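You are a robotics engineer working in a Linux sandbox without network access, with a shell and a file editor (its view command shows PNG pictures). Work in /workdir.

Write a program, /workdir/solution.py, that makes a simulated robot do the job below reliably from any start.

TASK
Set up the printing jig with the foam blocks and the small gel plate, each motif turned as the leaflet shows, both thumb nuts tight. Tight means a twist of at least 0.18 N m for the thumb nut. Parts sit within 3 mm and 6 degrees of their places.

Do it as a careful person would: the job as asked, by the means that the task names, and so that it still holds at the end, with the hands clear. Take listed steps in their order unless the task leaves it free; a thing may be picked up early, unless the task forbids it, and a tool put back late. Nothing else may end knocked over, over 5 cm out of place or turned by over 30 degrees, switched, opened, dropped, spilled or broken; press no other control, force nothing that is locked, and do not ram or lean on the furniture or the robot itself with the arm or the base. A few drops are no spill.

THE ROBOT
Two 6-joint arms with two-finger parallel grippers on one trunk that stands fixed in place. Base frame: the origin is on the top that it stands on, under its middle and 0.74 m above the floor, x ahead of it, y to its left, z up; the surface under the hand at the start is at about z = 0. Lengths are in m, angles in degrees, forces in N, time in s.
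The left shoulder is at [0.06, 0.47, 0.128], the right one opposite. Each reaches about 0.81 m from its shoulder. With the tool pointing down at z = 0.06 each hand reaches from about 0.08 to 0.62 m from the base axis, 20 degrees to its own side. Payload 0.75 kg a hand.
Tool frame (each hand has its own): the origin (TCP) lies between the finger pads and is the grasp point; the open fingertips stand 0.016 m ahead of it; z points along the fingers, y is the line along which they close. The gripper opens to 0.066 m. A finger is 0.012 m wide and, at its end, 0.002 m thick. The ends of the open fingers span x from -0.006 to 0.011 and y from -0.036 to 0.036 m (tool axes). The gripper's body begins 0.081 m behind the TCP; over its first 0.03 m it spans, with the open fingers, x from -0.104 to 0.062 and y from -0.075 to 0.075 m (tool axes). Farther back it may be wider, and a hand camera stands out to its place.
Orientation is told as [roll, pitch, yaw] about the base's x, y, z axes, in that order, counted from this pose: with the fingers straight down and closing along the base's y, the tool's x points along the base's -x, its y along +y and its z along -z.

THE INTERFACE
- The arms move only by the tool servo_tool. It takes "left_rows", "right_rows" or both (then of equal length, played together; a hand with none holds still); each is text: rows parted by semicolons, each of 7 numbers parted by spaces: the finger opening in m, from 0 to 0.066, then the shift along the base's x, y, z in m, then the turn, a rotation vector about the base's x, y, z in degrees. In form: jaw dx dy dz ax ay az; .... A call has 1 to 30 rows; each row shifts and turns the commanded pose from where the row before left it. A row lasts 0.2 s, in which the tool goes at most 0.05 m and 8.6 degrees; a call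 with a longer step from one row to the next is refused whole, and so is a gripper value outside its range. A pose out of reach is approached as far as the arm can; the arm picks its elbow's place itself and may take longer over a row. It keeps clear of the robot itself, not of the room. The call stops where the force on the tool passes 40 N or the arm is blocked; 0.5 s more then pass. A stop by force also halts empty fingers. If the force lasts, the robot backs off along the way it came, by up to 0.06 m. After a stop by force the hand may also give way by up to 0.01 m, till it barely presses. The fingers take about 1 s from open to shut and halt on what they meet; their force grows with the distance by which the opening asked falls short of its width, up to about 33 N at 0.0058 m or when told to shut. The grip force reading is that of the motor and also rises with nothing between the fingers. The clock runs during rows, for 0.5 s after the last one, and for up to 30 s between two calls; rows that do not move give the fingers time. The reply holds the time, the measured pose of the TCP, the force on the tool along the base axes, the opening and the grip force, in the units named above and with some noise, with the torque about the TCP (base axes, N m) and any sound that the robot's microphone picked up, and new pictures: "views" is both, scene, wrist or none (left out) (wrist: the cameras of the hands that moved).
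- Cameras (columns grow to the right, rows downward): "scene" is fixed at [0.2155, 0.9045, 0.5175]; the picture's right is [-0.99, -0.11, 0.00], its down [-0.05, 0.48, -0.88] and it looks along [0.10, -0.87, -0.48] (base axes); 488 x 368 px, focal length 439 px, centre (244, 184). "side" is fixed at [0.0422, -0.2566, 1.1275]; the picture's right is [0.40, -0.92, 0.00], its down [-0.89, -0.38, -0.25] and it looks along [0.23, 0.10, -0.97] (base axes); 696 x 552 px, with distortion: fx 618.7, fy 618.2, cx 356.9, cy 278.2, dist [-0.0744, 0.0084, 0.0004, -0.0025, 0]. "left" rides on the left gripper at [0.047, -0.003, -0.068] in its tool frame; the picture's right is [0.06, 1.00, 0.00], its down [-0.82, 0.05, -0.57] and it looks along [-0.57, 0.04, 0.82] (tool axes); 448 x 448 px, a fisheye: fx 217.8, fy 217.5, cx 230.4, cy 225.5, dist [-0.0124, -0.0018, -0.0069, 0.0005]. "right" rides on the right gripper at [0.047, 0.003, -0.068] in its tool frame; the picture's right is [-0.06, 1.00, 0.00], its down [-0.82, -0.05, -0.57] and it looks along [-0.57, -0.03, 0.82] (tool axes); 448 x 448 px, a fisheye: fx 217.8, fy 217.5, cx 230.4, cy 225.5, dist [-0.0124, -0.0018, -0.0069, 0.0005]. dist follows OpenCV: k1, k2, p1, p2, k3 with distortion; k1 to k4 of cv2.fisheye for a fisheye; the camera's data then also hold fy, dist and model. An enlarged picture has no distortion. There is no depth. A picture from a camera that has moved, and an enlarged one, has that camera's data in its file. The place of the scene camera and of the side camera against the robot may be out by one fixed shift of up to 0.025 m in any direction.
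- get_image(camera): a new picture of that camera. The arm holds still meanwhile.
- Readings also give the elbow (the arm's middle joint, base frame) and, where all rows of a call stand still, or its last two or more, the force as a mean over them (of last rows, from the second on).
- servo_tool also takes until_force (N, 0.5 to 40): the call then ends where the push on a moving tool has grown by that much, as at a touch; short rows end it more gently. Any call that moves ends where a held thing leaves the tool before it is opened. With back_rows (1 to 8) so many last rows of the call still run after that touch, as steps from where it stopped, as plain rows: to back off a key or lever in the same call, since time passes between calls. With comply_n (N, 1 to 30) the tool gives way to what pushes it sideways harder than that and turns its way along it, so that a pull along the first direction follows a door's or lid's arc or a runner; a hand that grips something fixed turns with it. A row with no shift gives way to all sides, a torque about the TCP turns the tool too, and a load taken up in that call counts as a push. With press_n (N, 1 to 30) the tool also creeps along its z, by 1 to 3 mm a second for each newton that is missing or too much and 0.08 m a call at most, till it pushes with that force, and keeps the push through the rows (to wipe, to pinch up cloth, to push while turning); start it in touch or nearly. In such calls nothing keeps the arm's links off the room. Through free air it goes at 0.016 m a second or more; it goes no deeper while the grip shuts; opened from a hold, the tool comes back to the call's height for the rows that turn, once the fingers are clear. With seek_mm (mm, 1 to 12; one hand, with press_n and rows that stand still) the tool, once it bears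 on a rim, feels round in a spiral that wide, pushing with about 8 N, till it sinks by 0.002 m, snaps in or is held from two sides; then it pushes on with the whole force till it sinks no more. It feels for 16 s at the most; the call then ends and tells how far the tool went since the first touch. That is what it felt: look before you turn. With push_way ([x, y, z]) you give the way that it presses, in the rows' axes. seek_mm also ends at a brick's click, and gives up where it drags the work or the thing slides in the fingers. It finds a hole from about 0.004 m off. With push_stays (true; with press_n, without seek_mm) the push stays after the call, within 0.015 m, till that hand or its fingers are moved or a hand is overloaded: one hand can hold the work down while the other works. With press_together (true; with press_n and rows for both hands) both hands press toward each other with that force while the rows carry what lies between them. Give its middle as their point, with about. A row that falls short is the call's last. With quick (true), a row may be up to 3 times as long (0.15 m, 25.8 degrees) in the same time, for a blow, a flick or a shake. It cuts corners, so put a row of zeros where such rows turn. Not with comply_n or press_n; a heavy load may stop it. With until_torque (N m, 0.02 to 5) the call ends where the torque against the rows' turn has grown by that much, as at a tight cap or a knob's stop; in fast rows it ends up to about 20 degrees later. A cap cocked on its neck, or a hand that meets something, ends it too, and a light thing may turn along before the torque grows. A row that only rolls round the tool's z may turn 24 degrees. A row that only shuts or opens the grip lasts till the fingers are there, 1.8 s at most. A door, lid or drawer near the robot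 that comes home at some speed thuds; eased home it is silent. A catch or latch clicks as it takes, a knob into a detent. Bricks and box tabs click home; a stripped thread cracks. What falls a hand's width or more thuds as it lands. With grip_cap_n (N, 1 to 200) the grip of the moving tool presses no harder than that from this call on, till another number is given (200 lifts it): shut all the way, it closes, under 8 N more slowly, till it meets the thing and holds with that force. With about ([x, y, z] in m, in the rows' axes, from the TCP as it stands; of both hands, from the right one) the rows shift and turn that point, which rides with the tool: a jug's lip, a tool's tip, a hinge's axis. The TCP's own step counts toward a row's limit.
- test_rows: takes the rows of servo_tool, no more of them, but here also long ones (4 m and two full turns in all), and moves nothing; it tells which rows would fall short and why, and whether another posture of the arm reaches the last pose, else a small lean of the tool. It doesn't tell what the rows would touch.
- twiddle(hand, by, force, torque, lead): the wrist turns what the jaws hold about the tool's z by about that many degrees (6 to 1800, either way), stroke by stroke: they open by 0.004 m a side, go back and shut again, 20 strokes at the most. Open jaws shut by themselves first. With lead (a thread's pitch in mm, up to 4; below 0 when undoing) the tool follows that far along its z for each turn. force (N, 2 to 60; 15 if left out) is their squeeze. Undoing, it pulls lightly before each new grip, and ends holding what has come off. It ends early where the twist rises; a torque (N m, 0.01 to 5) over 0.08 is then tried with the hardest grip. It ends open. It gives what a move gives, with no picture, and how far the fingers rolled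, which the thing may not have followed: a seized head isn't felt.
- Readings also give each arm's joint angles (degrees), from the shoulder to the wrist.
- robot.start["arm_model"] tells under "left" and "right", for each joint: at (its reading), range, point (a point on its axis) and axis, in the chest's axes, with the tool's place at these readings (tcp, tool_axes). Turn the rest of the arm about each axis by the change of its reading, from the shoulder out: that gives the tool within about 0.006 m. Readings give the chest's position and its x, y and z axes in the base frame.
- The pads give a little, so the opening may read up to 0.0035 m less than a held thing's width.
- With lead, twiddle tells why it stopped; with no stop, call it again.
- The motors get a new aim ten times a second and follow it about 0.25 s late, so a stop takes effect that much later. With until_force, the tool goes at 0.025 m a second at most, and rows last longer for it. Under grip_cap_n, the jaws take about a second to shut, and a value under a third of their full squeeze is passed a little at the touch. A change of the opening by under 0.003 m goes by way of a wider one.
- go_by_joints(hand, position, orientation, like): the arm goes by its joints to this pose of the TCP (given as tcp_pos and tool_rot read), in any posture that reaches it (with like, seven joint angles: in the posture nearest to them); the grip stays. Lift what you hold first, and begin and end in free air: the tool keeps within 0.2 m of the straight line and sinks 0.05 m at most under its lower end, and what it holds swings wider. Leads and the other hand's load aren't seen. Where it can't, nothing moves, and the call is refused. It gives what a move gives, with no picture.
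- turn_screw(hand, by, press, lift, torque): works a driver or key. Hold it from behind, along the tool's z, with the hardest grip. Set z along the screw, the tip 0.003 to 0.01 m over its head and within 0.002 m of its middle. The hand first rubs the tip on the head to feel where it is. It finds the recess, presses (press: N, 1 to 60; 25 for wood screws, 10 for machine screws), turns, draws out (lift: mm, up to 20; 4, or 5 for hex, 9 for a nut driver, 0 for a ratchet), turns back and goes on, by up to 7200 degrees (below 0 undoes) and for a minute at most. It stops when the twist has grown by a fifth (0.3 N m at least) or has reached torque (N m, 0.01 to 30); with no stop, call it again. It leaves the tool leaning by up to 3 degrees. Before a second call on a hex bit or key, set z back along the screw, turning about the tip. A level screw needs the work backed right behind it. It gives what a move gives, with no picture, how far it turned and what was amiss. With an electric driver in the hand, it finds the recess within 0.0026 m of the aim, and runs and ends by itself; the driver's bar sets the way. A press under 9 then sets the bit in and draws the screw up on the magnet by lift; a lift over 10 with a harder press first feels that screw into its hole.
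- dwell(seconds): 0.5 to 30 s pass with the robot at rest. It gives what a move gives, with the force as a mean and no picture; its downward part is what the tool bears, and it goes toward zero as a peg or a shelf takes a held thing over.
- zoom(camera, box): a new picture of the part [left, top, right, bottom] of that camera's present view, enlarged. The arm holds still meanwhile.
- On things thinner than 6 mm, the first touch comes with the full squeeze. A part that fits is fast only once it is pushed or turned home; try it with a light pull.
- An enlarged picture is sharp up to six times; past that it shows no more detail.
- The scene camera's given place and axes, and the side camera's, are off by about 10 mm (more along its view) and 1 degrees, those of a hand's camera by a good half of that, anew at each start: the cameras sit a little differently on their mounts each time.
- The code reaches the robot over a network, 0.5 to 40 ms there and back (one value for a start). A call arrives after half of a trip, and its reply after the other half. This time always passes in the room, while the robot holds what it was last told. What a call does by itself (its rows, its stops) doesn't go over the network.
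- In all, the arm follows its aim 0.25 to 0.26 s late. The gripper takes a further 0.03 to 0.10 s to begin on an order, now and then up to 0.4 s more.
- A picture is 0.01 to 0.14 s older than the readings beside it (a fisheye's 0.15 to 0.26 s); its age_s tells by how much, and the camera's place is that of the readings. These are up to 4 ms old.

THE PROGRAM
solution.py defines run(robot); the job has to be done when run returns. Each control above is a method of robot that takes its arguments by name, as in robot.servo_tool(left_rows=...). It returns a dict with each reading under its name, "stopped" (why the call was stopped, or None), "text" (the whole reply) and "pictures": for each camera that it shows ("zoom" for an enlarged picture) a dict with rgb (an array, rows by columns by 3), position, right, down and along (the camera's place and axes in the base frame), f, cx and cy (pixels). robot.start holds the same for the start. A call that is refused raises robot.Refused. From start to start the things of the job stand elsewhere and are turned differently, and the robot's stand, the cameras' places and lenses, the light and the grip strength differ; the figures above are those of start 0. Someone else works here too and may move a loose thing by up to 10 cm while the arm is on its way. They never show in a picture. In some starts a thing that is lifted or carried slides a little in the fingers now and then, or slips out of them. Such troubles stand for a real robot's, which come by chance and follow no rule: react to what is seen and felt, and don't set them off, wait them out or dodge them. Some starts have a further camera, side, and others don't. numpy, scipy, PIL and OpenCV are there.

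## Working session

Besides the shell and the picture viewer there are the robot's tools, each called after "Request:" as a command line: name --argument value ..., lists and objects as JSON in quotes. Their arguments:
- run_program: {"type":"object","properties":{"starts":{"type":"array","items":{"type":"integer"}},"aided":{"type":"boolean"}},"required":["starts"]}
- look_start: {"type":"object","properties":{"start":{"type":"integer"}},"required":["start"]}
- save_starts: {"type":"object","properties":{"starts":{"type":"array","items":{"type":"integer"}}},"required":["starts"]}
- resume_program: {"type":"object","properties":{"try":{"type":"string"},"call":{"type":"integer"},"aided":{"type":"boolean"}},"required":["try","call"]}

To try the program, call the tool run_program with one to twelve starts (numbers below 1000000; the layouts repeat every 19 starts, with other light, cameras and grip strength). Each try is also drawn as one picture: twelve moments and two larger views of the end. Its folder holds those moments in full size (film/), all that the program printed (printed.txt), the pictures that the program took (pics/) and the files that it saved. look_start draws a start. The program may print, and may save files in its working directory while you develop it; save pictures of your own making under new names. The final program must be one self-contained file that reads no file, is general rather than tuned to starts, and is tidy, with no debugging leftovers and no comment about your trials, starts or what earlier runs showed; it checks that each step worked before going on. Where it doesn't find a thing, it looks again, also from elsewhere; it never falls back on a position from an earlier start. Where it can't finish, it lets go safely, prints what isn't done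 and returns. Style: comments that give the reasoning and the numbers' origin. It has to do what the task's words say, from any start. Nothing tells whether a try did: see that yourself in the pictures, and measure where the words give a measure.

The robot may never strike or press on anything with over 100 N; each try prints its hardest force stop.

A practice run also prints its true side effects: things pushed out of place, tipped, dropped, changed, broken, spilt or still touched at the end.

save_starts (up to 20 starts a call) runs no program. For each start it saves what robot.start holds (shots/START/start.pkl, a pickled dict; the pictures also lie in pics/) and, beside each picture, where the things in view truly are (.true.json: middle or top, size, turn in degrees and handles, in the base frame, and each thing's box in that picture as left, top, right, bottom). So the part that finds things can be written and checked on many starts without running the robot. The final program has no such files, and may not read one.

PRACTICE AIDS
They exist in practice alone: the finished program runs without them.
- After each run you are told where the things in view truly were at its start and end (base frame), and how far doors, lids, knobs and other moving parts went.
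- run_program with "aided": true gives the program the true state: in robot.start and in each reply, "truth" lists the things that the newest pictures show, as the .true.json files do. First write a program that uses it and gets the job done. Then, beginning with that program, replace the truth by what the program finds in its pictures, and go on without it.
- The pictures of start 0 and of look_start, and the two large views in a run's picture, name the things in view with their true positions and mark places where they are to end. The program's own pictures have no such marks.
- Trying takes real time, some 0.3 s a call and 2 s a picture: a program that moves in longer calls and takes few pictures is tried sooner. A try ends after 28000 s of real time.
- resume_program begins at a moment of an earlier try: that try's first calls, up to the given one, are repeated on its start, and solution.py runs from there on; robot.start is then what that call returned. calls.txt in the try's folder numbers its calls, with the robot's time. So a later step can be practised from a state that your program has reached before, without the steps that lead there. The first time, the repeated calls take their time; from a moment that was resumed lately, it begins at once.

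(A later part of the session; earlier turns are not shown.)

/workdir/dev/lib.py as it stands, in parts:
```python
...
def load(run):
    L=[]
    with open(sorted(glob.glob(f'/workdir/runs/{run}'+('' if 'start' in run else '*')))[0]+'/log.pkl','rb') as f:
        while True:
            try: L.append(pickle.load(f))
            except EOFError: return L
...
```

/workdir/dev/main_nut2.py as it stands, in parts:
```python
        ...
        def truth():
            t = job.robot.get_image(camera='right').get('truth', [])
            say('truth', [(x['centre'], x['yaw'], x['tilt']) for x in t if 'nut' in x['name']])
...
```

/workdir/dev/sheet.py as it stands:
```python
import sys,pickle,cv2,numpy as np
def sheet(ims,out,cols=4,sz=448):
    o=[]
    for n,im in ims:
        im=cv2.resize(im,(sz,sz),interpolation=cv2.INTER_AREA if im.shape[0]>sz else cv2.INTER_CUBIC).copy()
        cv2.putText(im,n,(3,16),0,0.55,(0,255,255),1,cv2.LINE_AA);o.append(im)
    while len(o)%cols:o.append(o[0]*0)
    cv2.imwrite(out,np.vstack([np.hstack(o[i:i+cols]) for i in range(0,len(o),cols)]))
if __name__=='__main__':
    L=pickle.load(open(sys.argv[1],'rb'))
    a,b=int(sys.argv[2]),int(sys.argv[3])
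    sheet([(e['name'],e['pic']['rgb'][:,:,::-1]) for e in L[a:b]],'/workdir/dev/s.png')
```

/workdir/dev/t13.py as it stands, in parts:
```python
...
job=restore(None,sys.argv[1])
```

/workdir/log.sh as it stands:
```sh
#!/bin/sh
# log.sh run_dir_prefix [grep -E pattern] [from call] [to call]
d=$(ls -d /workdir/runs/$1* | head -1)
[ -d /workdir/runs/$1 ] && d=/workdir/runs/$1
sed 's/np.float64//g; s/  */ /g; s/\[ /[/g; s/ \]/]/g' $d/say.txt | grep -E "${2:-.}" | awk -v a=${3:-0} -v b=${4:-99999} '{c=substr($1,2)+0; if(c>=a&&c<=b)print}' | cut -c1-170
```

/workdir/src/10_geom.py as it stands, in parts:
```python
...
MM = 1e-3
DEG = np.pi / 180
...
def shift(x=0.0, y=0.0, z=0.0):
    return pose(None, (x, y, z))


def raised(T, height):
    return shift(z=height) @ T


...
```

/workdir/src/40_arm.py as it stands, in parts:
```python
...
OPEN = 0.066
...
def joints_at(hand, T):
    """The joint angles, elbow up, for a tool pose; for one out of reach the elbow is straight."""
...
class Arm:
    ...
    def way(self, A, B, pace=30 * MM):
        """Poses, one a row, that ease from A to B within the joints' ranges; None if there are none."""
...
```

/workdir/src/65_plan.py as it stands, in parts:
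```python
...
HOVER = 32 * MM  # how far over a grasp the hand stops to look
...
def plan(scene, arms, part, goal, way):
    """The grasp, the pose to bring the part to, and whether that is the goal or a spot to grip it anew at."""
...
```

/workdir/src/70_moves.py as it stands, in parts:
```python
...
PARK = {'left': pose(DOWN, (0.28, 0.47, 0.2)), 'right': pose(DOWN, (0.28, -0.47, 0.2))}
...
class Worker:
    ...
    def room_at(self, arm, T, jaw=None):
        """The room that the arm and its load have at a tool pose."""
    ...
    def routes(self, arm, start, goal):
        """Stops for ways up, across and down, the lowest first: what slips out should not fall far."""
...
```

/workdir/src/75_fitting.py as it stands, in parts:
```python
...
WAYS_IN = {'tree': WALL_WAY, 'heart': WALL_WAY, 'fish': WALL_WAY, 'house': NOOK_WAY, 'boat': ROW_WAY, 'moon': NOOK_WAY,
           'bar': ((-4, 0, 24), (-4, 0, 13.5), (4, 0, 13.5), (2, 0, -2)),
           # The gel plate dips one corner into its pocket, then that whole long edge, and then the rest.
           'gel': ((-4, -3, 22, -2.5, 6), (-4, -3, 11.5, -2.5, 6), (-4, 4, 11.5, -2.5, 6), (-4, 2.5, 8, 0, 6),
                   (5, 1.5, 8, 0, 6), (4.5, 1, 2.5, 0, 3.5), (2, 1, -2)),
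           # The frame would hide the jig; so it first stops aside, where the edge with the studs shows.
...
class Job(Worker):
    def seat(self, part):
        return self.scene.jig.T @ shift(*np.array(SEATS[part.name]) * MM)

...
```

```bash
cd /workdir; ls runs | grep 029; ./log.sh 029_start22 'plan|SETBACK|STOPPED|stud|STUD|NUT|screw|turn|spot|HEARD|END' | tail -80
```

```text
029_start20
029_start22
029_start23
029_start25
029_start27
029_start28
029_start30
029_start31
029_start32
029_start34
029_start36
029_start37
[48 107s p22] spot bar 3 (array([389.34, 468.55, 26.13]), 38, 5, (0.86))
[48 107s p22] spot nut 8 (array([549.2 , -295.86, 23.27]), 0, 1, (0.84))
[48 107s p22] spot other nut 2 (array([308.36, -519.76, 23.47]), 0, 1, (0.8))
[48 107s p22] plan tree ('left', 180, 20, 8.5) 4.65 True
[67 176s p26] plan heart ('left', 180, 10, 8.5) 3.45 True
[81 200s p29] plan fish ('left', 90, 30, 8.5) 5.86 True
[99 231s p33] plan house ('left', 180, 20, 5) 13.21 True
[116 264s p36] plan boat ('left', 90, 30, 5) 11.10 True
[131 293s p39] plan moon ('left', 90, 30, 5) 15.10 True
[147 333s p42] plan bar ('left', 90, 10, 5.5) 11.78 True
[170 371s p46] plan gel ('left', 270, 0, 16) 27.75 [160. -40. 13.]
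[177 384s p47] STOPPED stopped in row 8 (left hand): the held thing left the tool; the commanded pose is now the measured one
[177 384s p47] SETBACK stopped in row 8 (left hand): the held thing left the tool; the commanded pose is now the measured one
[180 387s p48] spot gel 1 (array([405.21, 342.18, 17.41]), 65, 2, (0.73))
[180 387s p48] plan gel ('left', 270, 0, 16) 28.91 [160. -40. 13.]
[187 398s p49] STOPPED stopped in row 8 (left hand): the held thing left the tool; the commanded pose is now the measured one
[187 398s p49] SETBACK stopped in row 8 (left hand): the held thing left the tool; the commanded pose is now the measured one
[190 401s p50] spot gel 1 (array([404.84, 344.79, 16.25]), 65, 0, (0.74))
[190 401s p50] plan gel ('left', 270, 0, 16) 29.19 [160. -40. 13.]
[200 419s p52] plan gel ('right', 90, 0, 10.5) 2.75 True
[227 474s p55] plan frame ('right', 180, 30, 14) 4.34 True
[283 597s p62] plan frame ('left', 180, 20, 14) 2.97 True
[335 708s p70] plan nut ('right', 30, -20, 8) 90.50 True
[343 726s p71] SETBACK the fingers did not close on the nut
[343 726s p71] plan nut ('right', 30, -20, 8) 90.50 True
[353 742s p73] stud 18 0.76 [-0.43 0.03 0.02]
[364 755s p73] ON STUD -0.70 0 [-5.03 0.51 8.76] [-3.37 1.77 5.44] [-1.91 0.27 5.11] pull 0.22 w 23.80
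[366 758s p73] screw ('right', 0, -20, 8) 104
[368 763s p74] NUT [-0.99 0.87 5.45] [-1.64 -1.47] expected 5.69 False
[380 782s p75] NUT [-0.84 0.7 5.41] [-2.32 -1.23] expected 5.16 False
[388 794s p75] turn 100 M 0.078 net 0.092 q5 50.37 [-1.99 -0.69 2.22] 23.50
[392 801s p76] NUT [-0.93 0.62 5.25] [-1.6 -1.4] expected 5.12 False
[401 814s p76] turn 72 M 0.074 net 0.078 q5 21.16 [-0. 0.43 6.22] 24.20
[407 824s p77] NUT [-0.85 0.8 4.7] [-2.14 -0.44] expected 4.97 False
[415 836s p77] turn 100 M 0.106 net 0.099 q5 50.85 [-1.89 -0.64 4.47] 24.50
[419 843s p78] NUT [-0.78 0.38 4.87] [-0.88 -0.71] expected 4.41 False
[425 854s p78] turn 72 M 0.097 net 0.087 q5 20.58 [-1.19 -0.97 3.45] 24.20
[431 863s p79] NUT [-0.86 0.52 4.42] [-0.99 -0.31] expected 4.58 False
[443 883s p80] NUT [-0.77 0.67 3.94] [-0.71 0.08] expected 4.13 False
[455 904s p81] NUT [-0.72 0.41 3.92] [-0.74 -0.66] expected 3.65 False
[464 919s p81] turn 96 M 0.094 net 0.084 q5 46.80 [-0.71 -0.74 3.64] 23.90
[469 927s p82] NUT [-0.74 0.62 3.45] [-0.79 -0.09] expected 3.63 False
[477 940s p82] turn 100 M 0.091 net 0.073 q5 50.25 [-0.47 -0.41 4.17] 24.40
[481 947s p83] NUT [-0.67 0.65 3.17] [-0.76 -0.72] expected 3.16 False
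[490 962s p83] turn 100 M 0.134 net 0.114 q5 50.25 [-0.38 -0.57 6.51] 24.40
[494 969s p84] NUT [-0.8 0.5 3.06] [-0.84 -0.54] expected 2.89 False
[507 991s p85] NUT [-0.78 0.71 2.57] [-0.75 -0.02] expected 2.77 False
[517 1006s p85] turn 96 M 0.166 net 0.141 q5 46.52 [2.01 0.67 10.54] 23.10
[518 1007s p85] turn 100 M 0.187 net 0.162 q5 50.08 [2.45 0.73 10.18] 23.20
[522 1014s p86] NUT [-0.59 0.29 2.75] [-1.18 -0.45] expected 2.28 False
[534 1034s p87] NUT [-0.89 0.73 2.] [-1.8 -1.21] expected 2.46 False
[546 1053s p88] NUT [-0.63 0.38 2.31] [-2.35 -1.3] expected 1.71 False
[558 1073s p89] NUT [-2.43 7.05 -5.47] [2. 0.58] expected 2.02 False
[560 1079s p90] spot nut 2 (array([477.43, -10.38, 52.9]), 0, 2, (0.81))
[560 1079s p90] plan nut ('right', 60, -20, 8) 94.79 True
[567 1095s p92] stud 0 0.00 [0. 0. 0.]
[569 1097s p93] stud 0 0.00 [0. 0. 0.]
[570 1099s p93] STOPPED stopped in row 4 (right hand): the force on the tool passed its limit at 40 N (the readings are from after the stop); the commanded pose is now th
[570 1099s p93] SETBACK stopped in row 4 (right hand): the force on the tool passed its limit at 40 N (the readings are from after the stop); the commanded pose is now th
[576 1108s p94] plan nut ('right', 60, -20, 8) 97.86 True
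[578 1112s p95] plan nut ('right', 60, -20, 8) 99.43 True
[588 1128s p97] stud 0 0.00 [0. 0. 0.]
[590 1130s p98] stud 0 0.00 [0. 0. 0.]
[592 1131s p99] stud 0 0.00 [0. 0. 0.]
[593 1134s p99] STOPPED stopped in row 7 (right hand): the force on the tool passed its limit at 40 N (the readings are from after the stop); the commanded pose is now th
[593 1134s p99] SETBACK stopped in row 7 (right hand): the force on the tool passed its limit at 40 N (the readings are from after the stop); the commanded pose is now th
[597 1140s p100] STOPPED stopped in row 10 (right hand): the held thing left the tool; the commanded pose is now the measured one
[597 1140s p100] SETBACK stopped in row 10 (right hand): the held thing left the tool; the commanded pose is now the measured one
[600 1143s p101] spot nut 2 (array([477.32, 18.72, 53.64]), 0, 2, (0.78))
[600 1143s p101] plan nut ('left', 150, 10, 8) 148.41 [300. 80. 22.]
[610 1174s p103] STOPPED stopped in row 11 (left hand): the force on the tool passed its limit at 40 N (the readings are from after the stop); the commanded pose is now t
[610 1174s p103] SETBACK stopped in row 11 (left hand): the force on the tool passed its limit at 40 N (the readings are from after the stop); the commanded pose is now t
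[614 1178s p104] STOPPED stopped in row 6 (left hand): the force on the tool passed its limit at 44 N (the readings are from after the stop); the commanded pose is now th
[614 1178s p104] SETBACK stopped in row 6 (left hand): the force on the tool passed its limit at 44 N (the readings are from after the stop); the commanded pose is now th
[618 1182s p105] STOPPED stopped in row 4 (left hand): the force on the tool passed its limit at 51 N (the readings are from after the stop); the commanded pose is now th
[618 1182s p105] SETBACK stopped in row 4 (left hand): the force on the tool passed its limit at 51 N (the readings are from after the stop); the commanded pose is now th
[622 1185s p106] STOPPED stopped in row 4 (left hand): the force on the tool passed its limit at 52 N (the readings are from after the stop); the commanded pose is now th
[622 1185s p106] SETBACK stopped in row 4 (left hand): the force on the tool passed its limit at 52 N (the readings are from after the stop); the commanded pose is now th
[626 1189s p107] STOPPED stopped in row 4 (left hand): the force on the tool passed its limit at 46 N (the readings are from after the stop); the commanded pose is now th
[631 1202s p107] END
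```

```bash
cd /workdir; for d in runs/029*; do echo == $d; ./log.sh $(basename $d) 'SETBACK|STOPPED|HEARD|END' | head -14; done
```

```text
== runs/029_start20
[164 339s p45] STOPPED stopped in row 8 (left hand): the held thing left the tool; the commanded pose is now the measured one
[164 339s p45] SETBACK stopped in row 8 (left hand): the held thing left the tool; the commanded pose is now the measured one
[567 1061s p73] END
== runs/029_start22
[177 384s p47] STOPPED stopped in row 8 (left hand): the held thing left the tool; the commanded pose is now the measured one
[177 384s p47] SETBACK stopped in row 8 (left hand): the held thing left the tool; the commanded pose is now the measured one
[187 398s p49] STOPPED stopped in row 8 (left hand): the held thing left the tool; the commanded pose is now the measured one
[187 398s p49] SETBACK stopped in row 8 (left hand): the held thing left the tool; the commanded pose is now the measured one
[343 726s p71] SETBACK the fingers did not close on the nut
[570 1099s p93] STOPPED stopped in row 4 (right hand): the force on the tool passed its limit at 40 N (the readings are from after the stop); the commanded pose is now th
[570 1099s p93] SETBACK stopped in row 4 (right hand): the force on the tool passed its limit at 40 N (the readings are from after the stop); the commanded pose is now th
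[593 1134s p99] STOPPED stopped in row 7 (right hand): the force on the tool passed its limit at 40 N (the readings are from after the stop); the commanded pose is now th
[593 1134s p99] SETBACK stopped in row 7 (right hand): the force on the tool passed its limit at 40 N (the readings are from after the stop); the commanded pose is now th
[597 1140s p100] STOPPED stopped in row 10 (right hand): the held thing left the tool; the commanded pose is now the measured one
[597 1140s p100] SETBACK stopped in row 10 (right hand): the held thing left the tool; the commanded pose is now the measured one
[610 1174s p103] STOPPED stopped in row 11 (left hand): the force on the tool passed its limit at 40 N (the readings are from after the stop); the commanded pose is now t
[610 1174s p103] SETBACK stopped in row 11 (left hand): the force on the tool passed its limit at 40 N (the readings are from after the stop); the commanded pose is now t
[614 1178s p104] STOPPED stopped in row 6 (left hand): the force on the tool passed its limit at 44 N (the readings are from after the stop); the commanded pose is now th
== runs/029_start23
[65 174s p26] SETBACK the right arm has no clear way to [0.073 0.093 0.062]
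[65 174s p26] SETBACK the right arm has no clear way to [0.073 0.093 0.062]
[65 174s p26] SETBACK the right arm has no clear way to [0.073 0.093 0.062]
[65 174s p26] SETBACK the right arm has no clear way to [0.073 0.093 0.062]
[65 174s p26] SETBACK the right arm has no clear way to [0.073 0.093 0.062]
[65 174s p26] SETBACK the right arm has no clear way to [0.073 0.093 0.062]
[65 174s p26] SETBACK the right arm has no clear way to [0.073 0.093 0.062]
[65 174s p26] SETBACK the right arm has no clear way to [0.073 0.093 0.062]
[65 174s p26] SETBACK the right arm has no clear way to [0.073 0.093 0.062]
[66 194s p26] END
== runs/029_start25
[601 1127s p81] END
== runs/029_start27
[566 1067s p74] END
== runs/029_start28
[586 1080s p72] END
== runs/029_start30
[192 416s p47] STOPPED stopped in row 8 (right hand): the held thing left the tool; the commanded pose is now the measured one
[192 416s p47] SETBACK stopped in row 8 (right hand): the held thing left the tool; the commanded pose is now the measured one
[557 1031s p69] END
== runs/029_start31
[136 302s p39] STOPPED stopped in row 21 (left hand): the held thing left the tool; the commanded pose is now the measured one
[136 302s p39] SETBACK stopped in row 21 (left hand): the held thing left the tool; the commanded pose is now the measured one
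[405 776s p66] SETBACK the right arm has no clear way to [0.136 0.052 0.078]
[406 778s p66] SETBACK the right arm has no clear way to [0.102 -0.02 0.042]
[407 781s p66] SETBACK the right arm has no clear way to [0.102 -0.02 0.042]
[408 784s p66] SETBACK the right arm has no clear way to [0.102 -0.02 0.042]
[409 786s p66] SETBACK the right arm has no clear way to [0.102 -0.02 0.042]
[410 789s p66] SETBACK the right arm has no clear way to [0.102 -0.02 0.042]
[411 792s p66] SETBACK the right arm has no clear way to [0.102 -0.02 0.042]
[412 795s p66] SETBACK the right arm has no clear way to [0.102 -0.02 0.042]
[413 798s p66] SETBACK the right arm has no clear way to [0.102 -0.02 0.042]
[422 830s p66] END
== runs/029_start32
[207 417s p58] SETBACK the right arm has no clear way to [0.25 -0.328 0.069]
[207 417s p58] SETBACK the right arm has no clear way to [0.25 -0.328 0.069]
[207 417s p58] SETBACK the right arm has no clear way to [0.25 -0.328 0.069]
[207 417s p58] SETBACK the right arm has no clear way to [0.25 -0.328 0.069]
[207 417s p58] SETBACK the right arm has no clear way to [0.25 -0.328 0.069]
[207 417s p58] SETBACK the right arm has no clear way to [0.25 -0.328 0.069]
[207 417s p58] SETBACK the right arm has no clear way to [0.25 -0.328 0.069]
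[207 417s p58] SETBACK the right arm has no clear way to [0.25 -0.328 0.069]
[207 417s p58] SETBACK the right arm has no clear way to [0.25 -0.328 0.069]
[208 426s p58] END
== runs/029_start34
[579 1057s p73] END
== runs/029_start36
[596 1115s p74] END
== runs/029_start37
[551 1032s p79] SETBACK the fingers did not close on the other nut
[557 1040s p80] SETBACK the fingers did not close on the other nut
[638 1189s p87] END
```

```bash
cd /workdir; ./log.sh 029_start22 '.' 535 575; cat dev/show.py; ls runs/029_start22 runs/029_start22/film; cat runs/029_start22/printed.txt | tail -30
```

```text
[537 1041s p87] grip [-0.27 2.12 -0.18] width 24.80
[546 1053s p88] doubt nut 46 0.66
[546 1053s p88] NUT [-0.63 0.38 2.31] [-2.35 -1.3] expected 1.71 False
[549 1060s p88] grip [-0.33 1.21 -0.59] width 24.30
[558 1073s p89] doubt nut 46 0.64
[558 1073s p89] NUT [-2.43 7.05 -5.47] [2. 0.58] expected 2.02 False
[560 1079s p90] spot nut 2 (array([477.43, -10.38, 52.9]), 0, 2, (0.81))
[560 1079s p90] plan nut ('right', 60, -20, 8) 94.79 True
[562 1085s p91] doubt nut 44 0.71
[562 1085s p91] seen nut [1.71 -1.2 -0.04] [0.26 -0.16 -0.25] tilt 0.00 z 52.65 0.04
[565 1092s p91] grip [-0.64 0.05 -0.46] width 23.90
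[567 1095s p92] hold nut 34 0.61 [-0.35 -0.16 0.01] [-0.74 -0.06 -0.25] tip in part [2.3 2.84 -6.61] w 23.60
[567 1095s p92] doubt jig 504 0.65
[567 1095s p92] stud 0 0.00 [0. 0. 0.]
[569 1097s p93] hold nut 36 0.58 [-0.69 -0.13 -0.05] [-0.31 -0.36 0.15] tip in part [2.59 3.28 -6.72] w 23.60
[569 1097s p93] doubt jig 504 0.65
[569 1097s p93] stud 0 0.00 [0. 0. 0.]
[570 1099s p93] STOPPED stopped in row 4 (right hand): the force on the tool passed its limit at 40 N (the readings are from after the stop); the commanded pose is now th
[570 1099s p93] SETBACK stopped in row 4 (right hand): the force on the tool passed its limit at 40 N (the readings are from after the stop); the commanded pose is now th
[573 1102s p94] hold nut 37 0.64 [-0.37 0.4 0.01] [-0.16 -0.37 -0.84] tip in part [2.8 3.68 -5.84] w 23.40
"""show.py run call,call,... [scale] : logged pictures with their fits"""
exec(open('/workdir/dev/lib.py').read())
run=sys.argv[1]; want=[int(c) for c in sys.argv[2].split(',')]; sc=float(sys.argv[3]) if len(sys.argv)>3 else 1.2
V=overlays(run); ims=[]
for c in want:
    v=min(V,key=lambda v:abs(v.call-c)); im=drawn(v,3)
    if len(sys.argv)>4:
        l,t,r,b=[3*int(x) for x in sys.argv[4].split(',')]; im=im[t:b,l:r]
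    im=cv2.resize(im,None,fx=sc/3,fy=sc/3,interpolation=cv2.INTER_AREA)
    cv2.putText(im,str(v.call),(2,14),0,0.5,(0,255,255)); ims.append(im)
    print(v.call,[(n,se,round(sh,2)) for n,T,se,sh in v.fits])
n=max(1,min(len(ims),1600//ims[0].shape[1]))
while len(ims)%n: ims.append(ims[0]*0)
cv2.imwrite('/workdir/dev/s.png',np.vstack([np.hstack(ims[i:i+n]) for i in range(0,len(ims),n)]))
runs/029_start22:
calls.txt
film
film.png
log.pkl
pics
printed.txt
say.txt
solution.py
state_0_48.pkl
state_1_67.pkl
state_2_81.pkl
state_3_99.pkl
state_4_116.pkl
state_5_131.pkl
state_6_147.pkl
state_7_170.pkl
state_8_227.pkl
state_9_335.pkl

runs/029_start22/film:
00_0s.png
01_49s.png
02_92s.png
03_149s.png
04_207s.png
05_288s.png
06_401s.png
07_554s.png
08_763s.png
09_893s.png
10_1044s.png
11_1201s.png
Not done: nut, other nut. Stopped at the nut: stopped in row 4 (left hand): the force on the tool passed its limit at 52 N (the readings are from after the stop); the commanded pose is now the measured one.
```

```bash
cd /workdir; python3 dev/show.py 029_start22 546,558,560 1.4; 
```

```text
546 [('jig', 550, np.float64(0.7)), ('nut', 46, np.float64(0.68))]
558 [('jig', 548, np.float64(0.7)), ('nut', 34, np.float64(0.66))]
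560 []
```

View /workdir/dev/s.png

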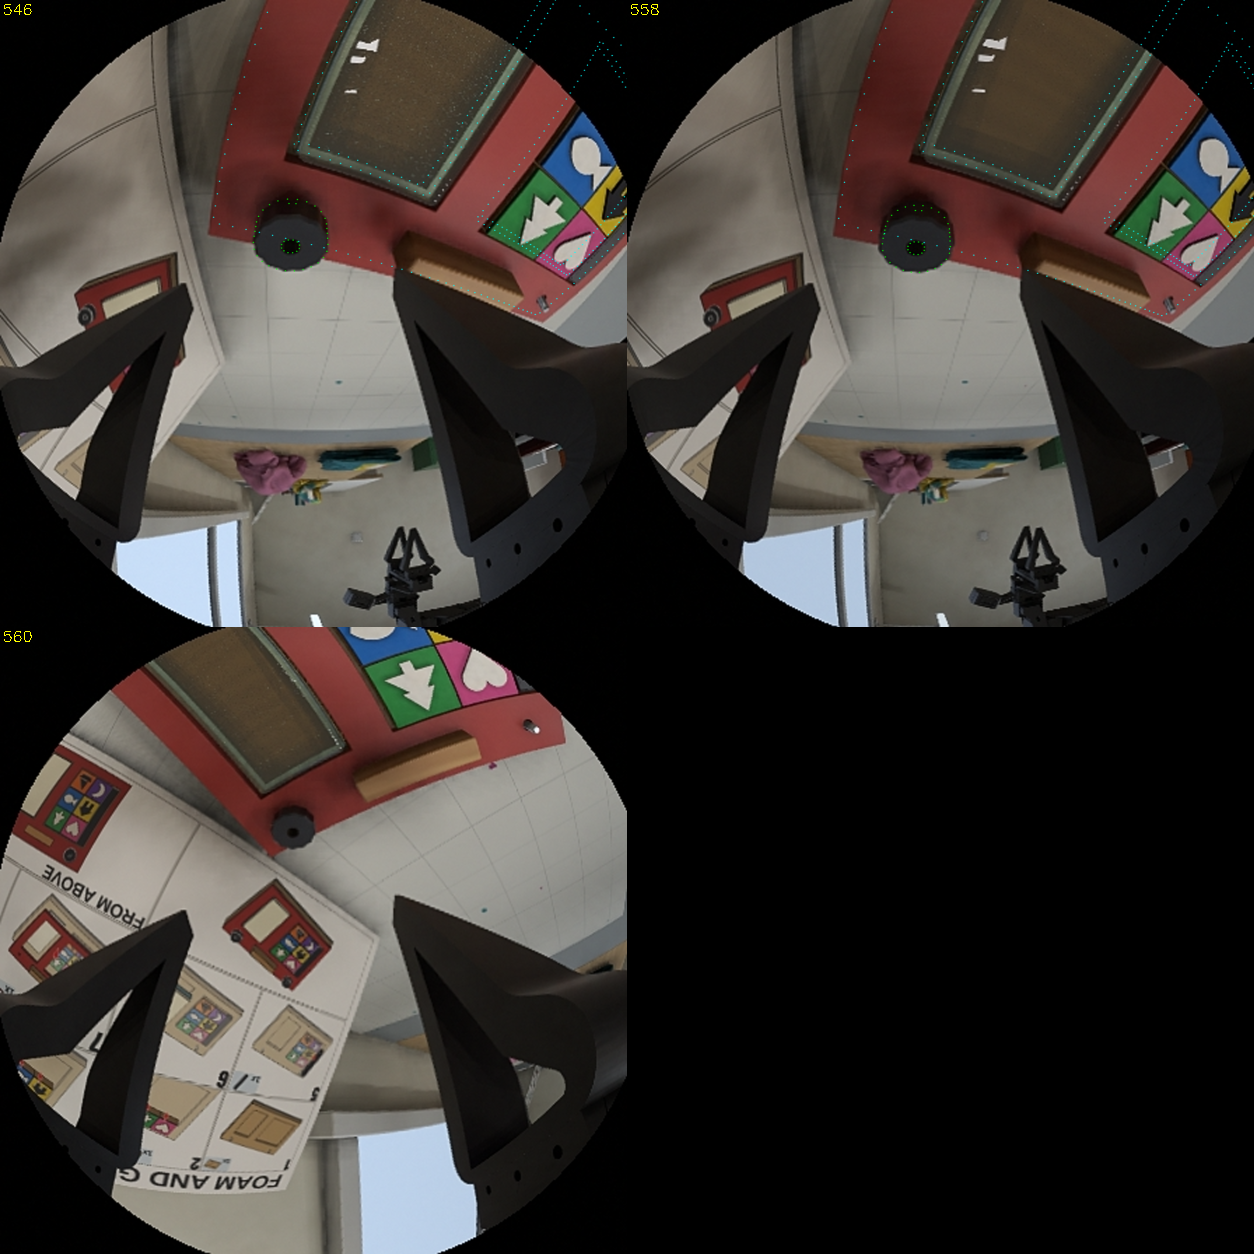

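View /workdir/runs/029_start22/film.png

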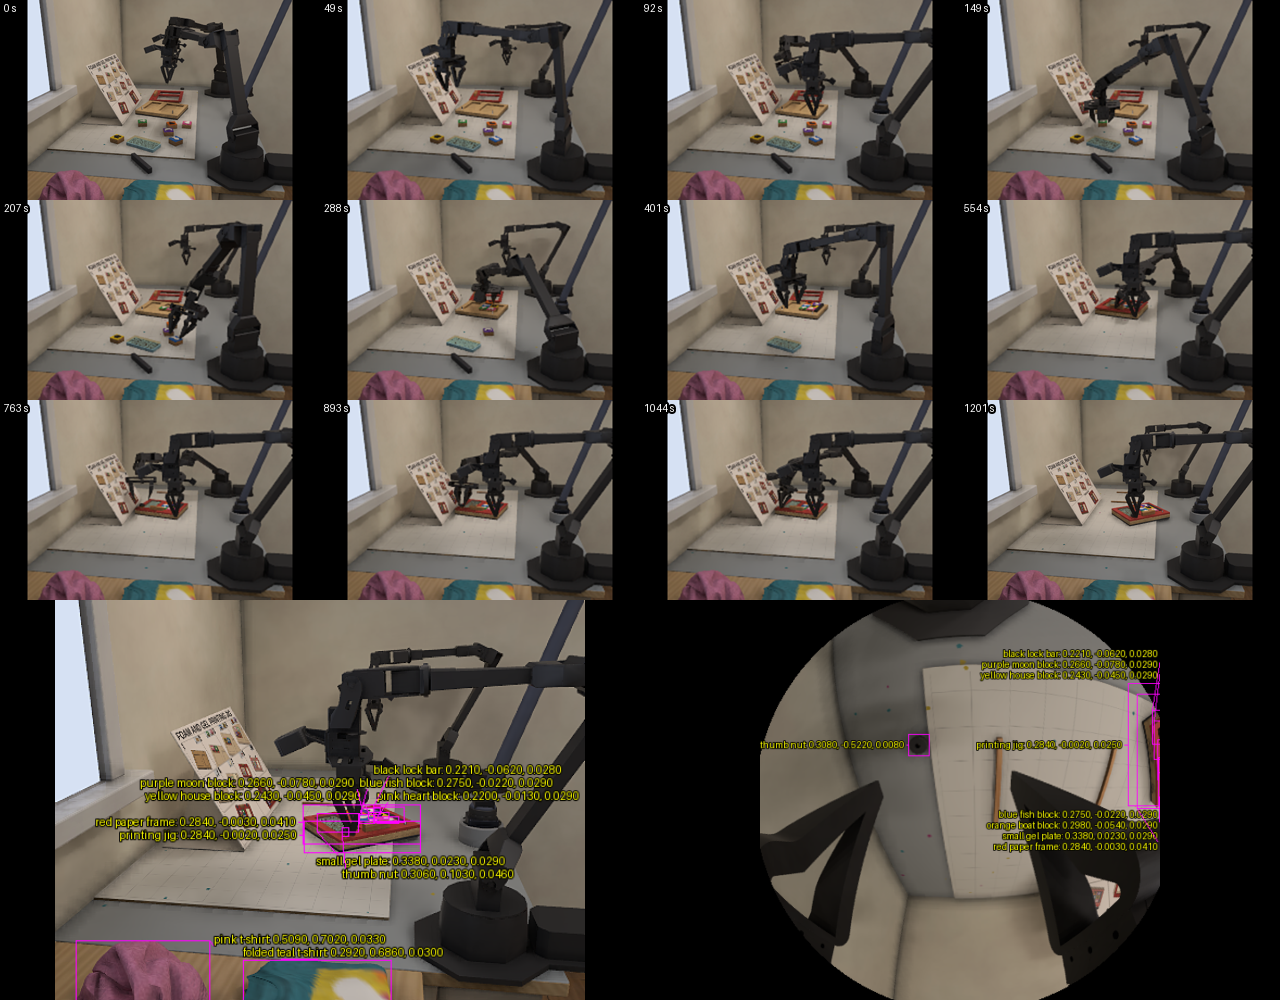

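```bash
cd /workdir; ./log.sh 029_start31 '.' 225 425 | grep -v '  turn' | cut -c1-150 | tail -60; cat runs/029_start31/printed.txt
```

```text
[231 484s p56] settle [-0.16 0.87 2.34]
[232 484s p56] settle [-0.43 0.23 -1.69]
[234 487s p56] grip [0.46 0.12 0.09] width 23.60
[236 490s p57] hold nut 31 0.65 [-0.01 -0.17 0.01] [0.36 -0.25 -0.22] tip in part [0.03 0.26 -7.88] w 23.60
[236 490s p57] stud 27 0.68 [1.19 -1.01 0.01]
[237 492s p57] settle [-1.14 0.48 -0.99]
[238 493s p57] settle [-0.45 1.31 -1.06]
[239 494s p57] settle [0.08 0.63 -0.34]
[245 501s p57] turn 96 M 0.170 net 0.080 q5 -71.13 [0.78 -0.28 4.97] 23.60
[257 515s p57] ON STUD -0.70 0 [0.04 -0.82 11.58] [-0.06 0.28 5.02] [-0.06 -0.22 3.95] pull 0.83 w 23.50
[259 518s p57] screw ('left', 0, 0, 8) 332
[262 530s p58] doubt nut 44 0.72
[262 530s p58] NUT [-0.28 0.85 3.06] [-0.89 -0.64] expected 4.73 False
[264 535s p58] settle [0.91 -0.44 2.]
[266 538s p58] grip [-0.76 0.06 -0.4] width 23.90
[273 546s p58] turn 168 M 0.132 net 0.020 q5 -0.08 [-0.45 0.54 2.49] 23.60
[285 569s p59] doubt nut 44 0.76
[285 569s p59] NUT [-0.21 0.67 2.47] [0.09 0.06] expected 2.13 False
[288 576s p59] grip [0.96 -0.34 -0.34] width 23.90
[295 584s p59] turn 168 M 0.153 net 0.031 q5 0.01 [-0.52 1.17 1.81] 23.70
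[307 607s p60] doubt nut 44 0.74
[307 607s p60] NUT [-0.13 0.59 2.06] [-0.3 -0.49] expected 1.54 False
[310 614s p60] grip [-1.27 -0.01 -1.01] width 23.70
[317 622s p60] turn 168 M 0.159 net 0.041 q5 -0.14 [0.44 -0.84 1.98] 23.60
[329 645s p61] doubt nut 44 0.78
[329 645s p61] NUT [-0.3 0.77 0.79] [-0.34 -0.54] expected 1.13 False
[332 651s p61] grip [-1.26 -0.38 1.14] width 24.00
[339 659s p61] turn 168 M 0.063 net -0.059 q5 -0.20 [0.16 -0.09 -1.19] 23.80
[351 682s p62] doubt nut 44 0.75
[351 682s p62] NUT [-0.29 0.84 -0.12] [-0.97 -1.89] expected 0.00 False
[354 688s p62] grip [-0.84 -0.16 -0.28] width 23.80
[361 696s p62] turn 168 M 0.099 net -0.018 q5 0.11 [0.48 -0.09 -0.55] 23.70
[373 719s p63] doubt nut 44 0.74
[373 719s p63] NUT [-0.16 0.68 -0.49] [-0.26 -0.22] expected 0.00 False
[375 724s p63] settle [0.28 -1.24 1.27]
[377 726s p63] grip [-0.24 -0.05 0.54] width 23.80
[384 734s p63] turn 168 M 0.083 net -0.034 q5 0.03 [-0.05 0.23 -1.94] 23.70
[387 738s p63] turn 240 M 0.377 net 0.260 q5 70.99 [0.11 -0.04 -2.05] 23.70
[388 738s p63] turn 244 M 0.398 net 0.281 q5 75.00 [0.08 -0.16 -2.16] 23.70
[392 745s p64] doubt nut 44 0.74
[392 745s p64] NUT [0.37 -0.2 0.27] [0.17 -0.35] expected 0.00 True
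[392 745s p64] plan other nut ('right', 30, 0, 8) 14.00 True
[396 760s p65] doubt other nut 44 0.79
[396 760s p65] seen other nut [0.16 0.18 -0.02] [2.49 0.31 1.62] tilt 0.00 z 21.98 0.04
[398 763s p65] settle [2.08 0.91 2.47]
[399 764s p65] settle [1.86 0.79 2.18]
[400 765s p65] settle [1.5 0.95 1.15]
[402 767s p65] grip [1.46 0.34 1.51] width 24.20
[405 776s p66] hold other nut 28 0.68 [-0.18 0.51 -0.] [0.41 -0.17 0.19] tip in part [-1.63 -0.55 -9.71] w 24.20
[405 776s p66] stud 26 0.52 [0. -0.38 0.01]
[405 776s p66] SETBACK the right arm has no clear way to [0.136 0.052 0.078]
[406 778s p66] SETBACK the right arm has no clear way to [0.102 -0.02 0.042]
[407 781s p66] SETBACK the right arm has no clear way to [0.102 -0.02 0.042]
[408 784s p66] SETBACK the right arm has no clear way to [0.102 -0.02 0.042]
[409 786s p66] SETBACK the right arm has no clear way to [0.102 -0.02 0.042]
[410 789s p66] SETBACK the right arm has no clear way to [0.102 -0.02 0.042]
[411 792s p66] SETBACK the right arm has no clear way to [0.102 -0.02 0.042]
[412 795s p66] SETBACK the right arm has no clear way to [0.102 -0.02 0.042]
[413 798s p66] SETBACK the right arm has no clear way to [0.102 -0.02 0.042]
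[422 830s p66] END
Not done: other nut. Stopped at the other nut: the right arm has no clear way to [ 0.102 -0.02   0.042].
```

```bash
cd /workdir; cat dev/t13.py; cat dev/t6.py; cat dev/lib.py | head -80
```

```text
exec(open('/workdir/dev/lib.py').read())
exec(open('/workdir/dev/dbg.py').read().split('class Counted')[1].split('def state_of')[1].join(['def state_of','']))
CLOCK=[0,0,0]
def say(*a): print(*a)
job=restore(None,sys.argv[1])
exec(open('/workdir/dev/lib.py').read())
def say(*a): pass
def true_scene(s):
    sc=Scene();sc.set_board(board_of(s))
    for n,p in sc.parts.items():
        t=TRUTH[s]['nuts'][n!='nut'] if 'nut' in n else TRUTH[s][NAMES[n]]
        z={'jig':.003,'frame':-.006,'gel':.002,'bar':.0103,'nut':.008,'other nut':.008}.get(n,.0093)
        p.T=flat(*t['centre'][:2],t['centre'][2]+z,t['yaw']*DEG)
        if 'nut' in n and t['tilt']>45: p.T=flat(*t['centre'][:2],0,t['yaw']*DEG)@resting(NUT,rx(90*DEG))
    return sc
if __name__=='__main__':
  for s in [int(a) for a in sys.argv[1:]] or range(19):
    job=Job(Fake(start_of(s)));sc=job.scene=true_scene(s);arms=job.arms;o='';t=time.time();worst=0
    for n in SEATS:
        p=sc.parts[n];goal=job.seat(p)
        way=[shift(x*MM,y*MM) for x,y,*_ in WAYS_IN.get(n,())[:1]]
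        try:
            for k in range(5):
                t0=time.time();g,T,final=plan(sc,arms,p,goal,way);worst=max(worst,time.time()-t0)
                o+=f"{g.label[0][0]}{g.label[2]}/{g.label[3]:.0f}"+(' ' if final else f'>({T[0,3]:.2f},{T[1,3]:.2f}'+(f',{tilt_of(T)/DEG:.0f}' if tilt_of(T)>.02 else '')+')>');p.T=T
                if final: break
            if n in NUTS:
                t0=time.time();first=len(g.stroke(goal))
                st=[(g,g.stroke(goal)) for g in all_grasps(sc,arms,p,turns=(0,))];g,tu=max(st,key=lambda s:len(s[1])-.15*s[0].cost);worst=max(worst,time.time()-t0)
                o+=f'[{4*first},{g.label[0][0]}{g.label[2]}:{4*len(tu)}] '
        except Setback as e: o+=f'FAIL{n} ';p.T=goal
    print(s,o,f'{time.time()-t:.0f}s {worst:.0f}s',flush=True)
import glob,pickle,sys,time,os
def log(*a): pass
for _f in sorted(glob.glob('/workdir/src/[1-8]*.py')): exec(compile(open(_f).read(),_f,'exec'))
np.set_printoptions(suppress=True,precision=2,linewidth=190)
sys.path.insert(0,'/workdir/dev')
from sheet import sheet
TRUTH=pickle.load(open('/workdir/dev/truth.pkl','rb'))
class Fake:
    def __init__(s,start): s.start=start
def start_of(s): return pickle.load(open(f'/workdir/shots/{s}/start.pkl','rb'))
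def canvas(v,sc=2,mask=True):
    im=v.rgb[:,:,::-1].copy()
    if mask: im[v.clear==0]=im[v.clear==0]//2+np.uint8([60,0,0])
    return cv2.resize(im,None,fx=sc,fy=sc,interpolation=cv2.INTER_CUBIC)
def draw(im,v,shape,T,col=(0,255,0)):
    sc=im.shape[0]/v.rgb.shape[0]
    P=shape.edges((inv(T)@v.eye)[:3,3])[0]
    for u in v.pixels(apply(T,P)):
        if np.all(np.abs(u)<3000): cv2.circle(im,tuple(int(a) for a in np.round(((u+0.5)*sc-0.5)*8)),6,col,-1,cv2.LINE_AA,3)
    return im
def load(run):
    L=[]
    with open(sorted(glob.glob(f'/workdir/runs/{run}'+('' if 'start' in run else '*')))[0]+'/log.pkl','rb') as f:
        while True:
            try: L.append(pickle.load(f))
            except EOFError: return L
def view_of(e,cal=None):
    hand,p,q,w,off,mount,white=e[3:10]
    a=Arm.__new__(Arm);a.hand,a.q,a.width,a.offsets,a.mount,a.white=hand,q,w,off,mount,white
    if cal: a.offsets,a.mount=cal
    v=a.view(dict(p,rgb=cv2.imdecode(p['rgb'],1)));v.arm=a;v.call=e[2];return v
def views(run): return [view_of(e) for e in load(run) if e[0]=='picture']
NAMES={'jig':'printing jig','frame':'red paper frame','bar':'black lock bar','gel':'small gel plate','heart':'pink heart block','tree':'green tree block','house':'yellow house block','fish':'blue fish block','moon':'purple moon block','boat':'orange boat block'}
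def board_of(s): return np.array(TRUTH[s%19].get('white work board',{}).get('centre',[.423,.002])[:2])
def overlays(run,sc=3):
    """pictures with the fits logged after them"""
    out=[];P=make_parts()
    for e in load(run):
        if e[0]=='picture': v=view_of(e);v.fits=[];out.append(v)
        if e[0]=='stud': out[-1].fits.append(('stud',)+tuple(e[4]))
        if e[0] in('locate','hold') and e[5]: out[-1].fits.append((e[3],)+tuple(e[5]))
    return out
def drawn(v,sc=3):
    im=canvas(v,sc,False);P=make_parts()
    for n,T,se,sh in v.fits: draw(im,v,STUD if n=='stud' else P[n].shape,T,(0,255,0) if n!='jig' else (255,255,0))
    return im
def crop(v,c,im,r=45):
    k=im.shape[0]/448;u=(v.pixels(np.array(c))*k).astype(int);r=int(r*k);im=cv2.copyMakeBorder(im,r,r,r,r,0);return im[max(u[1],0):u[1]+2*r,max(u[0],0):u[0]+2*r]
```

```bash
cd /workdir; ls runs/029_start23/*.pkl runs/029_start32/*.pkl runs/029_start31/*.pkl; cat > dev/t15.py <<'E'
import sys
exec(open('/workdir/dev/t13.py').read())
p=job.scene.parts[sys.argv[2]]
g,T,final=plan(job.scene,job.arms,p,job.seat(p),[shift(x*MM,y*MM) for x,y,*_ in WAYS_IN.get(p.name,())[:1]])
arm=g.arm; goal=raised(p.T@g.G,HOVER)
start=PARK[arm.hand] if arm not in job.busy else arm.tool
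print('q start',joints_at(arm.hand,start)/DEG,'goal',(joints_at(arm.hand,goal)-arm.offsets)/DEG, 'room',job.room_at(arm,start,OPEN)/MM,job.room_at(arm,goal,OPEN)/MM)
for stops in job.routes(arm,start,goal):
    ways=[arm.way(A,B) for A,B in zip([start]+stops,stops+[goal])]
    print([None if w is None else round(min(job.room_at(arm,T,OPEN) for T in w)/MM) for w in ways], stops[0][2,3].round(3),stops[-1][2,3].round(3))
E
python3 dev/t15.py runs/029_start23/state_1_*.pkl heart; python3 dev/t15.py runs/029_start32/state_8_*.pkl frame
```

```text
runs/029_start23/log.pkl
runs/029_start23/state_0_48.pkl
runs/029_start23/state_1_64.pkl
runs/029_start31/log.pkl
runs/029_start31/state_0_46.pkl
runs/029_start31/state_10_392.pkl
runs/029_start31/state_1_62.pkl
runs/029_start31/state_2_85.pkl
runs/029_start31/state_3_100.pkl
runs/029_start31/state_4_115.pkl
runs/029_start31/state_5_130.pkl
runs/029_start31/state_6_157.pkl
runs/029_start31/state_7_177.pkl
runs/029_start31/state_8_199.pkl
runs/029_start31/state_9_215.pkl
runs/029_start32/log.pkl
runs/029_start32/state_0_46.pkl
runs/029_start32/state_1_61.pkl
runs/029_start32/state_2_78.pkl
runs/029_start32/state_3_93.pkl
runs/029_start32/state_4_108.pkl
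runs/029_start32/state_5_123.pkl
runs/029_start32/state_6_139.pkl
runs/029_start32/state_7_158.pkl
runs/029_start32/state_8_203.pkl
plan heart ('right', 180, 0, 8.5) 9.95670650654539 True
q start [  0.   -26.22 120.71   0.    85.51   0.  ] goal [89.76 49.15 45.02 -4.79 86.26 25.65] room 25.0 3.1535384914791114
[25, -19, 3] 0.2 0.062
[25, -19, 3] 0.2 0.077
[25, -19, 3] 0.2 0.092
[25, -19, 3] 0.2 0.107
[25, -19, 3] 0.2 0.122
[25, -19, 3] 0.2 0.142
[25, None, 3] 0.2 0.172
[25, None, 3] 0.212 0.212
[25, 25, 25, -2, 3] 0.2 0.062
[25, 25, 25, -2, 3] 0.2 0.077
[25, 25, 25, -2, 3] 0.2 0.092
[25, 25, 25, -4, 3] 0.2 0.107
[25, 25, 25, -4, 3] 0.2 0.122
[25, 25, 25, -4, 3] 0.2 0.142
[25, 25, 25, None, 3] 0.2 0.172
[25, 25, 25, None, 3] 0.212 0.212
[25, 25, 25, -12, 3] 0.2 0.062
[25, 25, 25, -12, 3] 0.2 0.077
[25, 25, 25, -12, 3] 0.2 0.092
[25, 25, 25, -12, 3] 0.2 0.107
[25, 25, 25, -16, 3] 0.2 0.122
[25, 25, 25, -16, 3] 0.2 0.142
[25, 25, 25, None, 3] 0.2 0.172
[25, 25, 25, None, 3] 0.212 0.212Traceback (most recent call last):
  File "/workdir/dev/t15.py", line 4, in <module>
    g,T,final=plan(job.scene,job.arms,p,job.seat(p),[shift(x*MM,y*MM) for x,y,*_ in WAYS_IN.get(p.name,())[:1]])
              ~~~~^^^^^^^^^^^^^^^^^^^^^^^^^^^^^^^^^^^^^^^^^^^^^^^^^^^^^^^^^^^^^^^^^^^^^^^^^^^^^^^^^^^^^^^^^^^^^^
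  File "/workdir/src/65_plan.py", line 154, in plan
    raise Setback(f'no grasp brings the {part.name} to its place')
Setback: no grasp brings the frame to its place
```

```bash
cd /workdir; ./log.sh 029_start32 'spot|board|calib' ; ./log.sh 029_start32 '.' 200 207 | head -12;  ./log.sh 029_start23 'spot|board|plan' | head -20; python3 - <<'E'
import pickle
T=pickle.load(open('/workdir/dev/truth.pkl','rb'))
for s in range(19):
    t=T[s]; f=t['red paper frame']; j=t['printing jig']
    print(s,'jig',[round(x,3) for x in j['centre']],round(j['yaw']),'frame',[round(x,3) for x in f['centre']],round(f['yaw']), 'heart',[round(x,3) for x in t['pink heart block']['centre']], 'board',t.get('white work board',{}).get('centre'))
print(T[0].keys())
E
```

```text
[15 37s p7] calibrated left 7 2.13 [-0. -0.69 0.05 -4.48 0.15 0.66] [302.44 -6.27 28.11] -90.83
[38 87s p18] calibrated right 14 2.28 [0.51 -0.09 -0.05 -0.37 -2.28 -0.23] [318.93 3.78 28.23] -89.30
[46 102s p22] board [428. 6.]
[46 102s p22] spot frame 5 (array([208.08, -272.08, 18.36]), -145, 2, (0.84))
[46 102s p22] spot heart 3 (array([309.51, 338.71, 26.44]), 98, 3, (0.86))
[46 102s p22] spot tree 2 (array([228.45, 257.53, 25.28]), 55, 3, (0.84))
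[46 102s p22] spot house 4 (array([338.78, 259.65, 24.28]), -173, 3, (0.86))
[46 102s p22] spot fish 4 (array([174.67, 141.53, 25.44]), 90, 1, (0.86))
[46 102s p22] spot moon 5 (array([167.53, 59.6 , 25.44]), -66, 2, (0.86))
[46 102s p22] spot boat 1 (array([193.78, 365.78, 24.46]), -174, 1, (0.86))
[46 102s p22] spot gel 0 []
[46 102s p22] spot bar 1 (array([456.73, 466.1 , 25.59]), 13, 4, (0.87))
[46 102s p22] spot nut 7 (array([437.29, -430.36, 22.78]), 0, 1, (0.83))
[46 102s p22] spot other nut 5 (array([474.12, -337.32, 22.89]), 0, 1, (0.86))
[160 331s p44] spot gel 0 []
[162 336s p45] spot gel 0 []
[165 343s p46] spot gel 0 []
[167 348s p47] spot gel 0 []
[169 350s p48] spot gel 0 []
[171 353s p49] spot gel 0 []
[173 356s p50] spot gel 0 []
[175 358s p51] spot gel 0 []
[177 361s p52] spot gel 0 []
[179 363s p53] spot gel 1 (array([302.88, 492.48, 17.07]), 159, 1, (0.76))
[207 417s p58] spot frame 1 (array([207.46, -272.07, 16.23]), -145, 2, (0.85))
[202 402s p57] poke [58.5 34. 6.] -> [57.02 34.84 12.67]
[207 417s p58] spot frame 1 (array([207.46, -272.07, 16.23]), -145, 2, (0.85))
[207 417s p58] plan frame ('right', 180, -10, 14) 4.91 True
[207 417s p58] SETBACK the right arm has no clear way to [0.25 -0.328 0.069]
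[207 417s p58] plan frame ('right', 180, -10, 14) 4.91 True
[207 417s p58] SETBACK the right arm has no clear way to [0.25 -0.328 0.069]
[207 417s p58] plan frame ('right', 180, -10, 14) 4.91 True
[207 417s p58] SETBACK the right arm has no clear way to [0.25 -0.328 0.069]
[207 417s p58] plan frame ('right', 180, -10, 14) 4.91 True
[207 417s p58] SETBACK the right arm has no clear way to [0.25 -0.328 0.069]
[207 417s p58] plan frame ('right', 180, -10, 14) 4.91 True
[207 417s p58] SETBACK the right arm has no clear way to [0.25 -0.328 0.069]
[48 110s p23] board [468. -44.]
[48 110s p23] spot frame 6 (array([287.59, -313.98, 23.59]), -88, 1, (0.81))
[48 110s p23] spot heart 3 (array([71.67, 90.21, 22.81]), -120, 4, (0.86))
[48 110s p23] spot tree 5 (array([286.56, 193.27, 24.58]), 71, 2, (0.85))
[48 110s p23] spot house 3 (array([480.1 , 284.16, 24.68]), 136, 1, (0.85))
[48 110s p23] spot fish 5 (array([382.6 , -141.89, 26.16]), -162, 1, (0.86))
[48 110s p23] spot moon 2 (array([241.01, 256.61, 27.13]), -82, 2, (0.85))
[48 110s p23] spot boat 7 (array([472.08, 39.59, 25.96]), 15, 1, (0.84))
[48 110s p23] spot gel 3 (array([374.96, 288.16, 19.69]), 93, 5, (0.79))
[48 110s p23] spot bar 4 (array([368.25, 380.93, 27.67]), 58, 1, (0.86))
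[48 110s p23] spot nut 5 (array([505.72, -424.33, 21.7]), 0, 1, (0.86))
[48 110s p23] spot other nut 2 (array([447.9 , -462.8 , 22.43]), 0, 0, (0.84))
[48 110s p23] plan tree ('left', 0, 0, 8.5) 2.46 True
[64 168s p26] plan heart ('right', 180, 0, 8.5) 9.96 True
[65 174s p26] plan heart ('right', 180, 0, 8.5) 9.96 True
[65 174s p26] plan heart ('right', 180, 0, 8.5) 9.96 True
[65 174s p26] plan heart ('right', 180, 0, 8.5) 9.96 True
[65 174s p26] plan heart ('right', 180, 0, 8.5) 9.96 True
[65 174s p26] plan heart ('right', 180, 0, 8.5) 9.96 True
[65 174s p26] plan heart ('right', 180, 0, 8.5) 9.96 True
0 jig [0.3, -0.103, 0.025] -177 frame [0.28, -0.363, 0.025] -175 heart [0.427, 0.321, 0.017] board [0.473, -0.048, 0.007]
1 jig [0.314, 0.002, 0.025] -90 frame [0.289, -0.318, 0.025] 171 heart [0.232, 0.377, 0.017] board [0.423, 0.002, 0.007]
2 jig [0.346, -0.046, 0.025] -175 frame [0.318, -0.272, 0.023] 6 heart [0.239, 0.282, 0.017] board [0.473, 0.002, 0.007]
3 jig [0.379, -0.059, 0.025] -13 frame [0.384, -0.31, 0.027] -90 heart [0.244, 0.132, 0.017] board [0.473, -0.048, 0.007]
4 jig [0.234, -0.045, 0.025] 80 frame [0.288, -0.318, 0.027] -87 heart [0.077, 0.088, 0.011] board [0.473, -0.048, 0.007]
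5 jig [0.364, -0.048, 0.025] -90 frame [0.249, -0.306, 0.023] 109 heart [0.355, 0.484, 0.011] board [0.473, -0.048, 0.007]
6 jig [0.364, -0.048, 0.025] -90 frame [0.384, -0.31, 0.027] -90 heart [0.42, 0.463, 0.011] board [0.473, -0.048, 0.007]
7 jig [0.336, -0.048, 0.025] -78 frame [0.353, -0.326, 0.023] -170 heart [0.254, 0.275, 0.017] board [0.473, -0.048, 0.007]
8 jig [0.288, -0.058, 0.025] 98 frame [0.384, -0.31, 0.027] -90 heart [0.511, 0.289, 0.017] board [0.473, -0.048, 0.007]
9 jig [0.211, -0.068, 0.025] -17 frame [0.384, -0.31, 0.027] -90 heart [0.426, 0.073, 0.017] board [0.473, -0.048, 0.007]
10 jig [0.364, -0.048, 0.025] -90 frame [0.34, -0.527, 0.018] -18 heart [0.381, 0.379, 0.017] board [0.473, -0.048, 0.007]
11 jig [0.293, -0.067, 0.025] -1 frame [0.384, -0.31, 0.027] -90 heart [0.328, 0.262, 0.017] board [0.473, -0.048, 0.007]
12 jig [0.249, 0.011, 0.025] 7 frame [0.179, -0.253, 0.019] -141 heart [0.341, 0.226, 0.017] board None
13 jig [0.314, 0.002, 0.025] -90 frame [0.201, -0.273, 0.023] -145 heart [0.31, 0.34, 0.017] board [0.423, 0.002, 0.007]
14 jig [0.388, -0.001, 0.025] -71 frame [0.384, -0.26, 0.027] -90 heart [0.42, 0.404, 0.017] board [0.473, 0.002, 0.007]
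15 jig [0.314, 0.002, 0.025] -90 frame [0.196, -0.276, 0.023] -12 heart [0.413, 0.252, 0.017] board [0.423, 0.002, 0.007]
16 jig [0.364, -0.048, 0.025] -90 frame [0.384, -0.31, 0.027] -90 heart [0.484, 0.355, 0.017] board [0.473, -0.048, 0.007]
17 jig [0.224, 0.01, 0.025] -109 frame [0.173, -0.265, 0.021] -166 heart [0.228, 0.238, 0.017] board [0.423, 0.002, 0.007]
18 jig [0.364, -0.048, 0.025] -90 frame [0.514, -0.445, 0.024] 44 heart [0.343, 0.385, 0.017] board [0.473, -0.048, 0.007]
dict_keys(['printing jig', 'pink heart block', 'green tree block', 'yellow house block', 'blue fish block', 'purple moon block', 'orange boat block', 'black lock bar', 'small gel plate', 'red paper frame', 'nuts', 'white work board', 'leaflet'])
```

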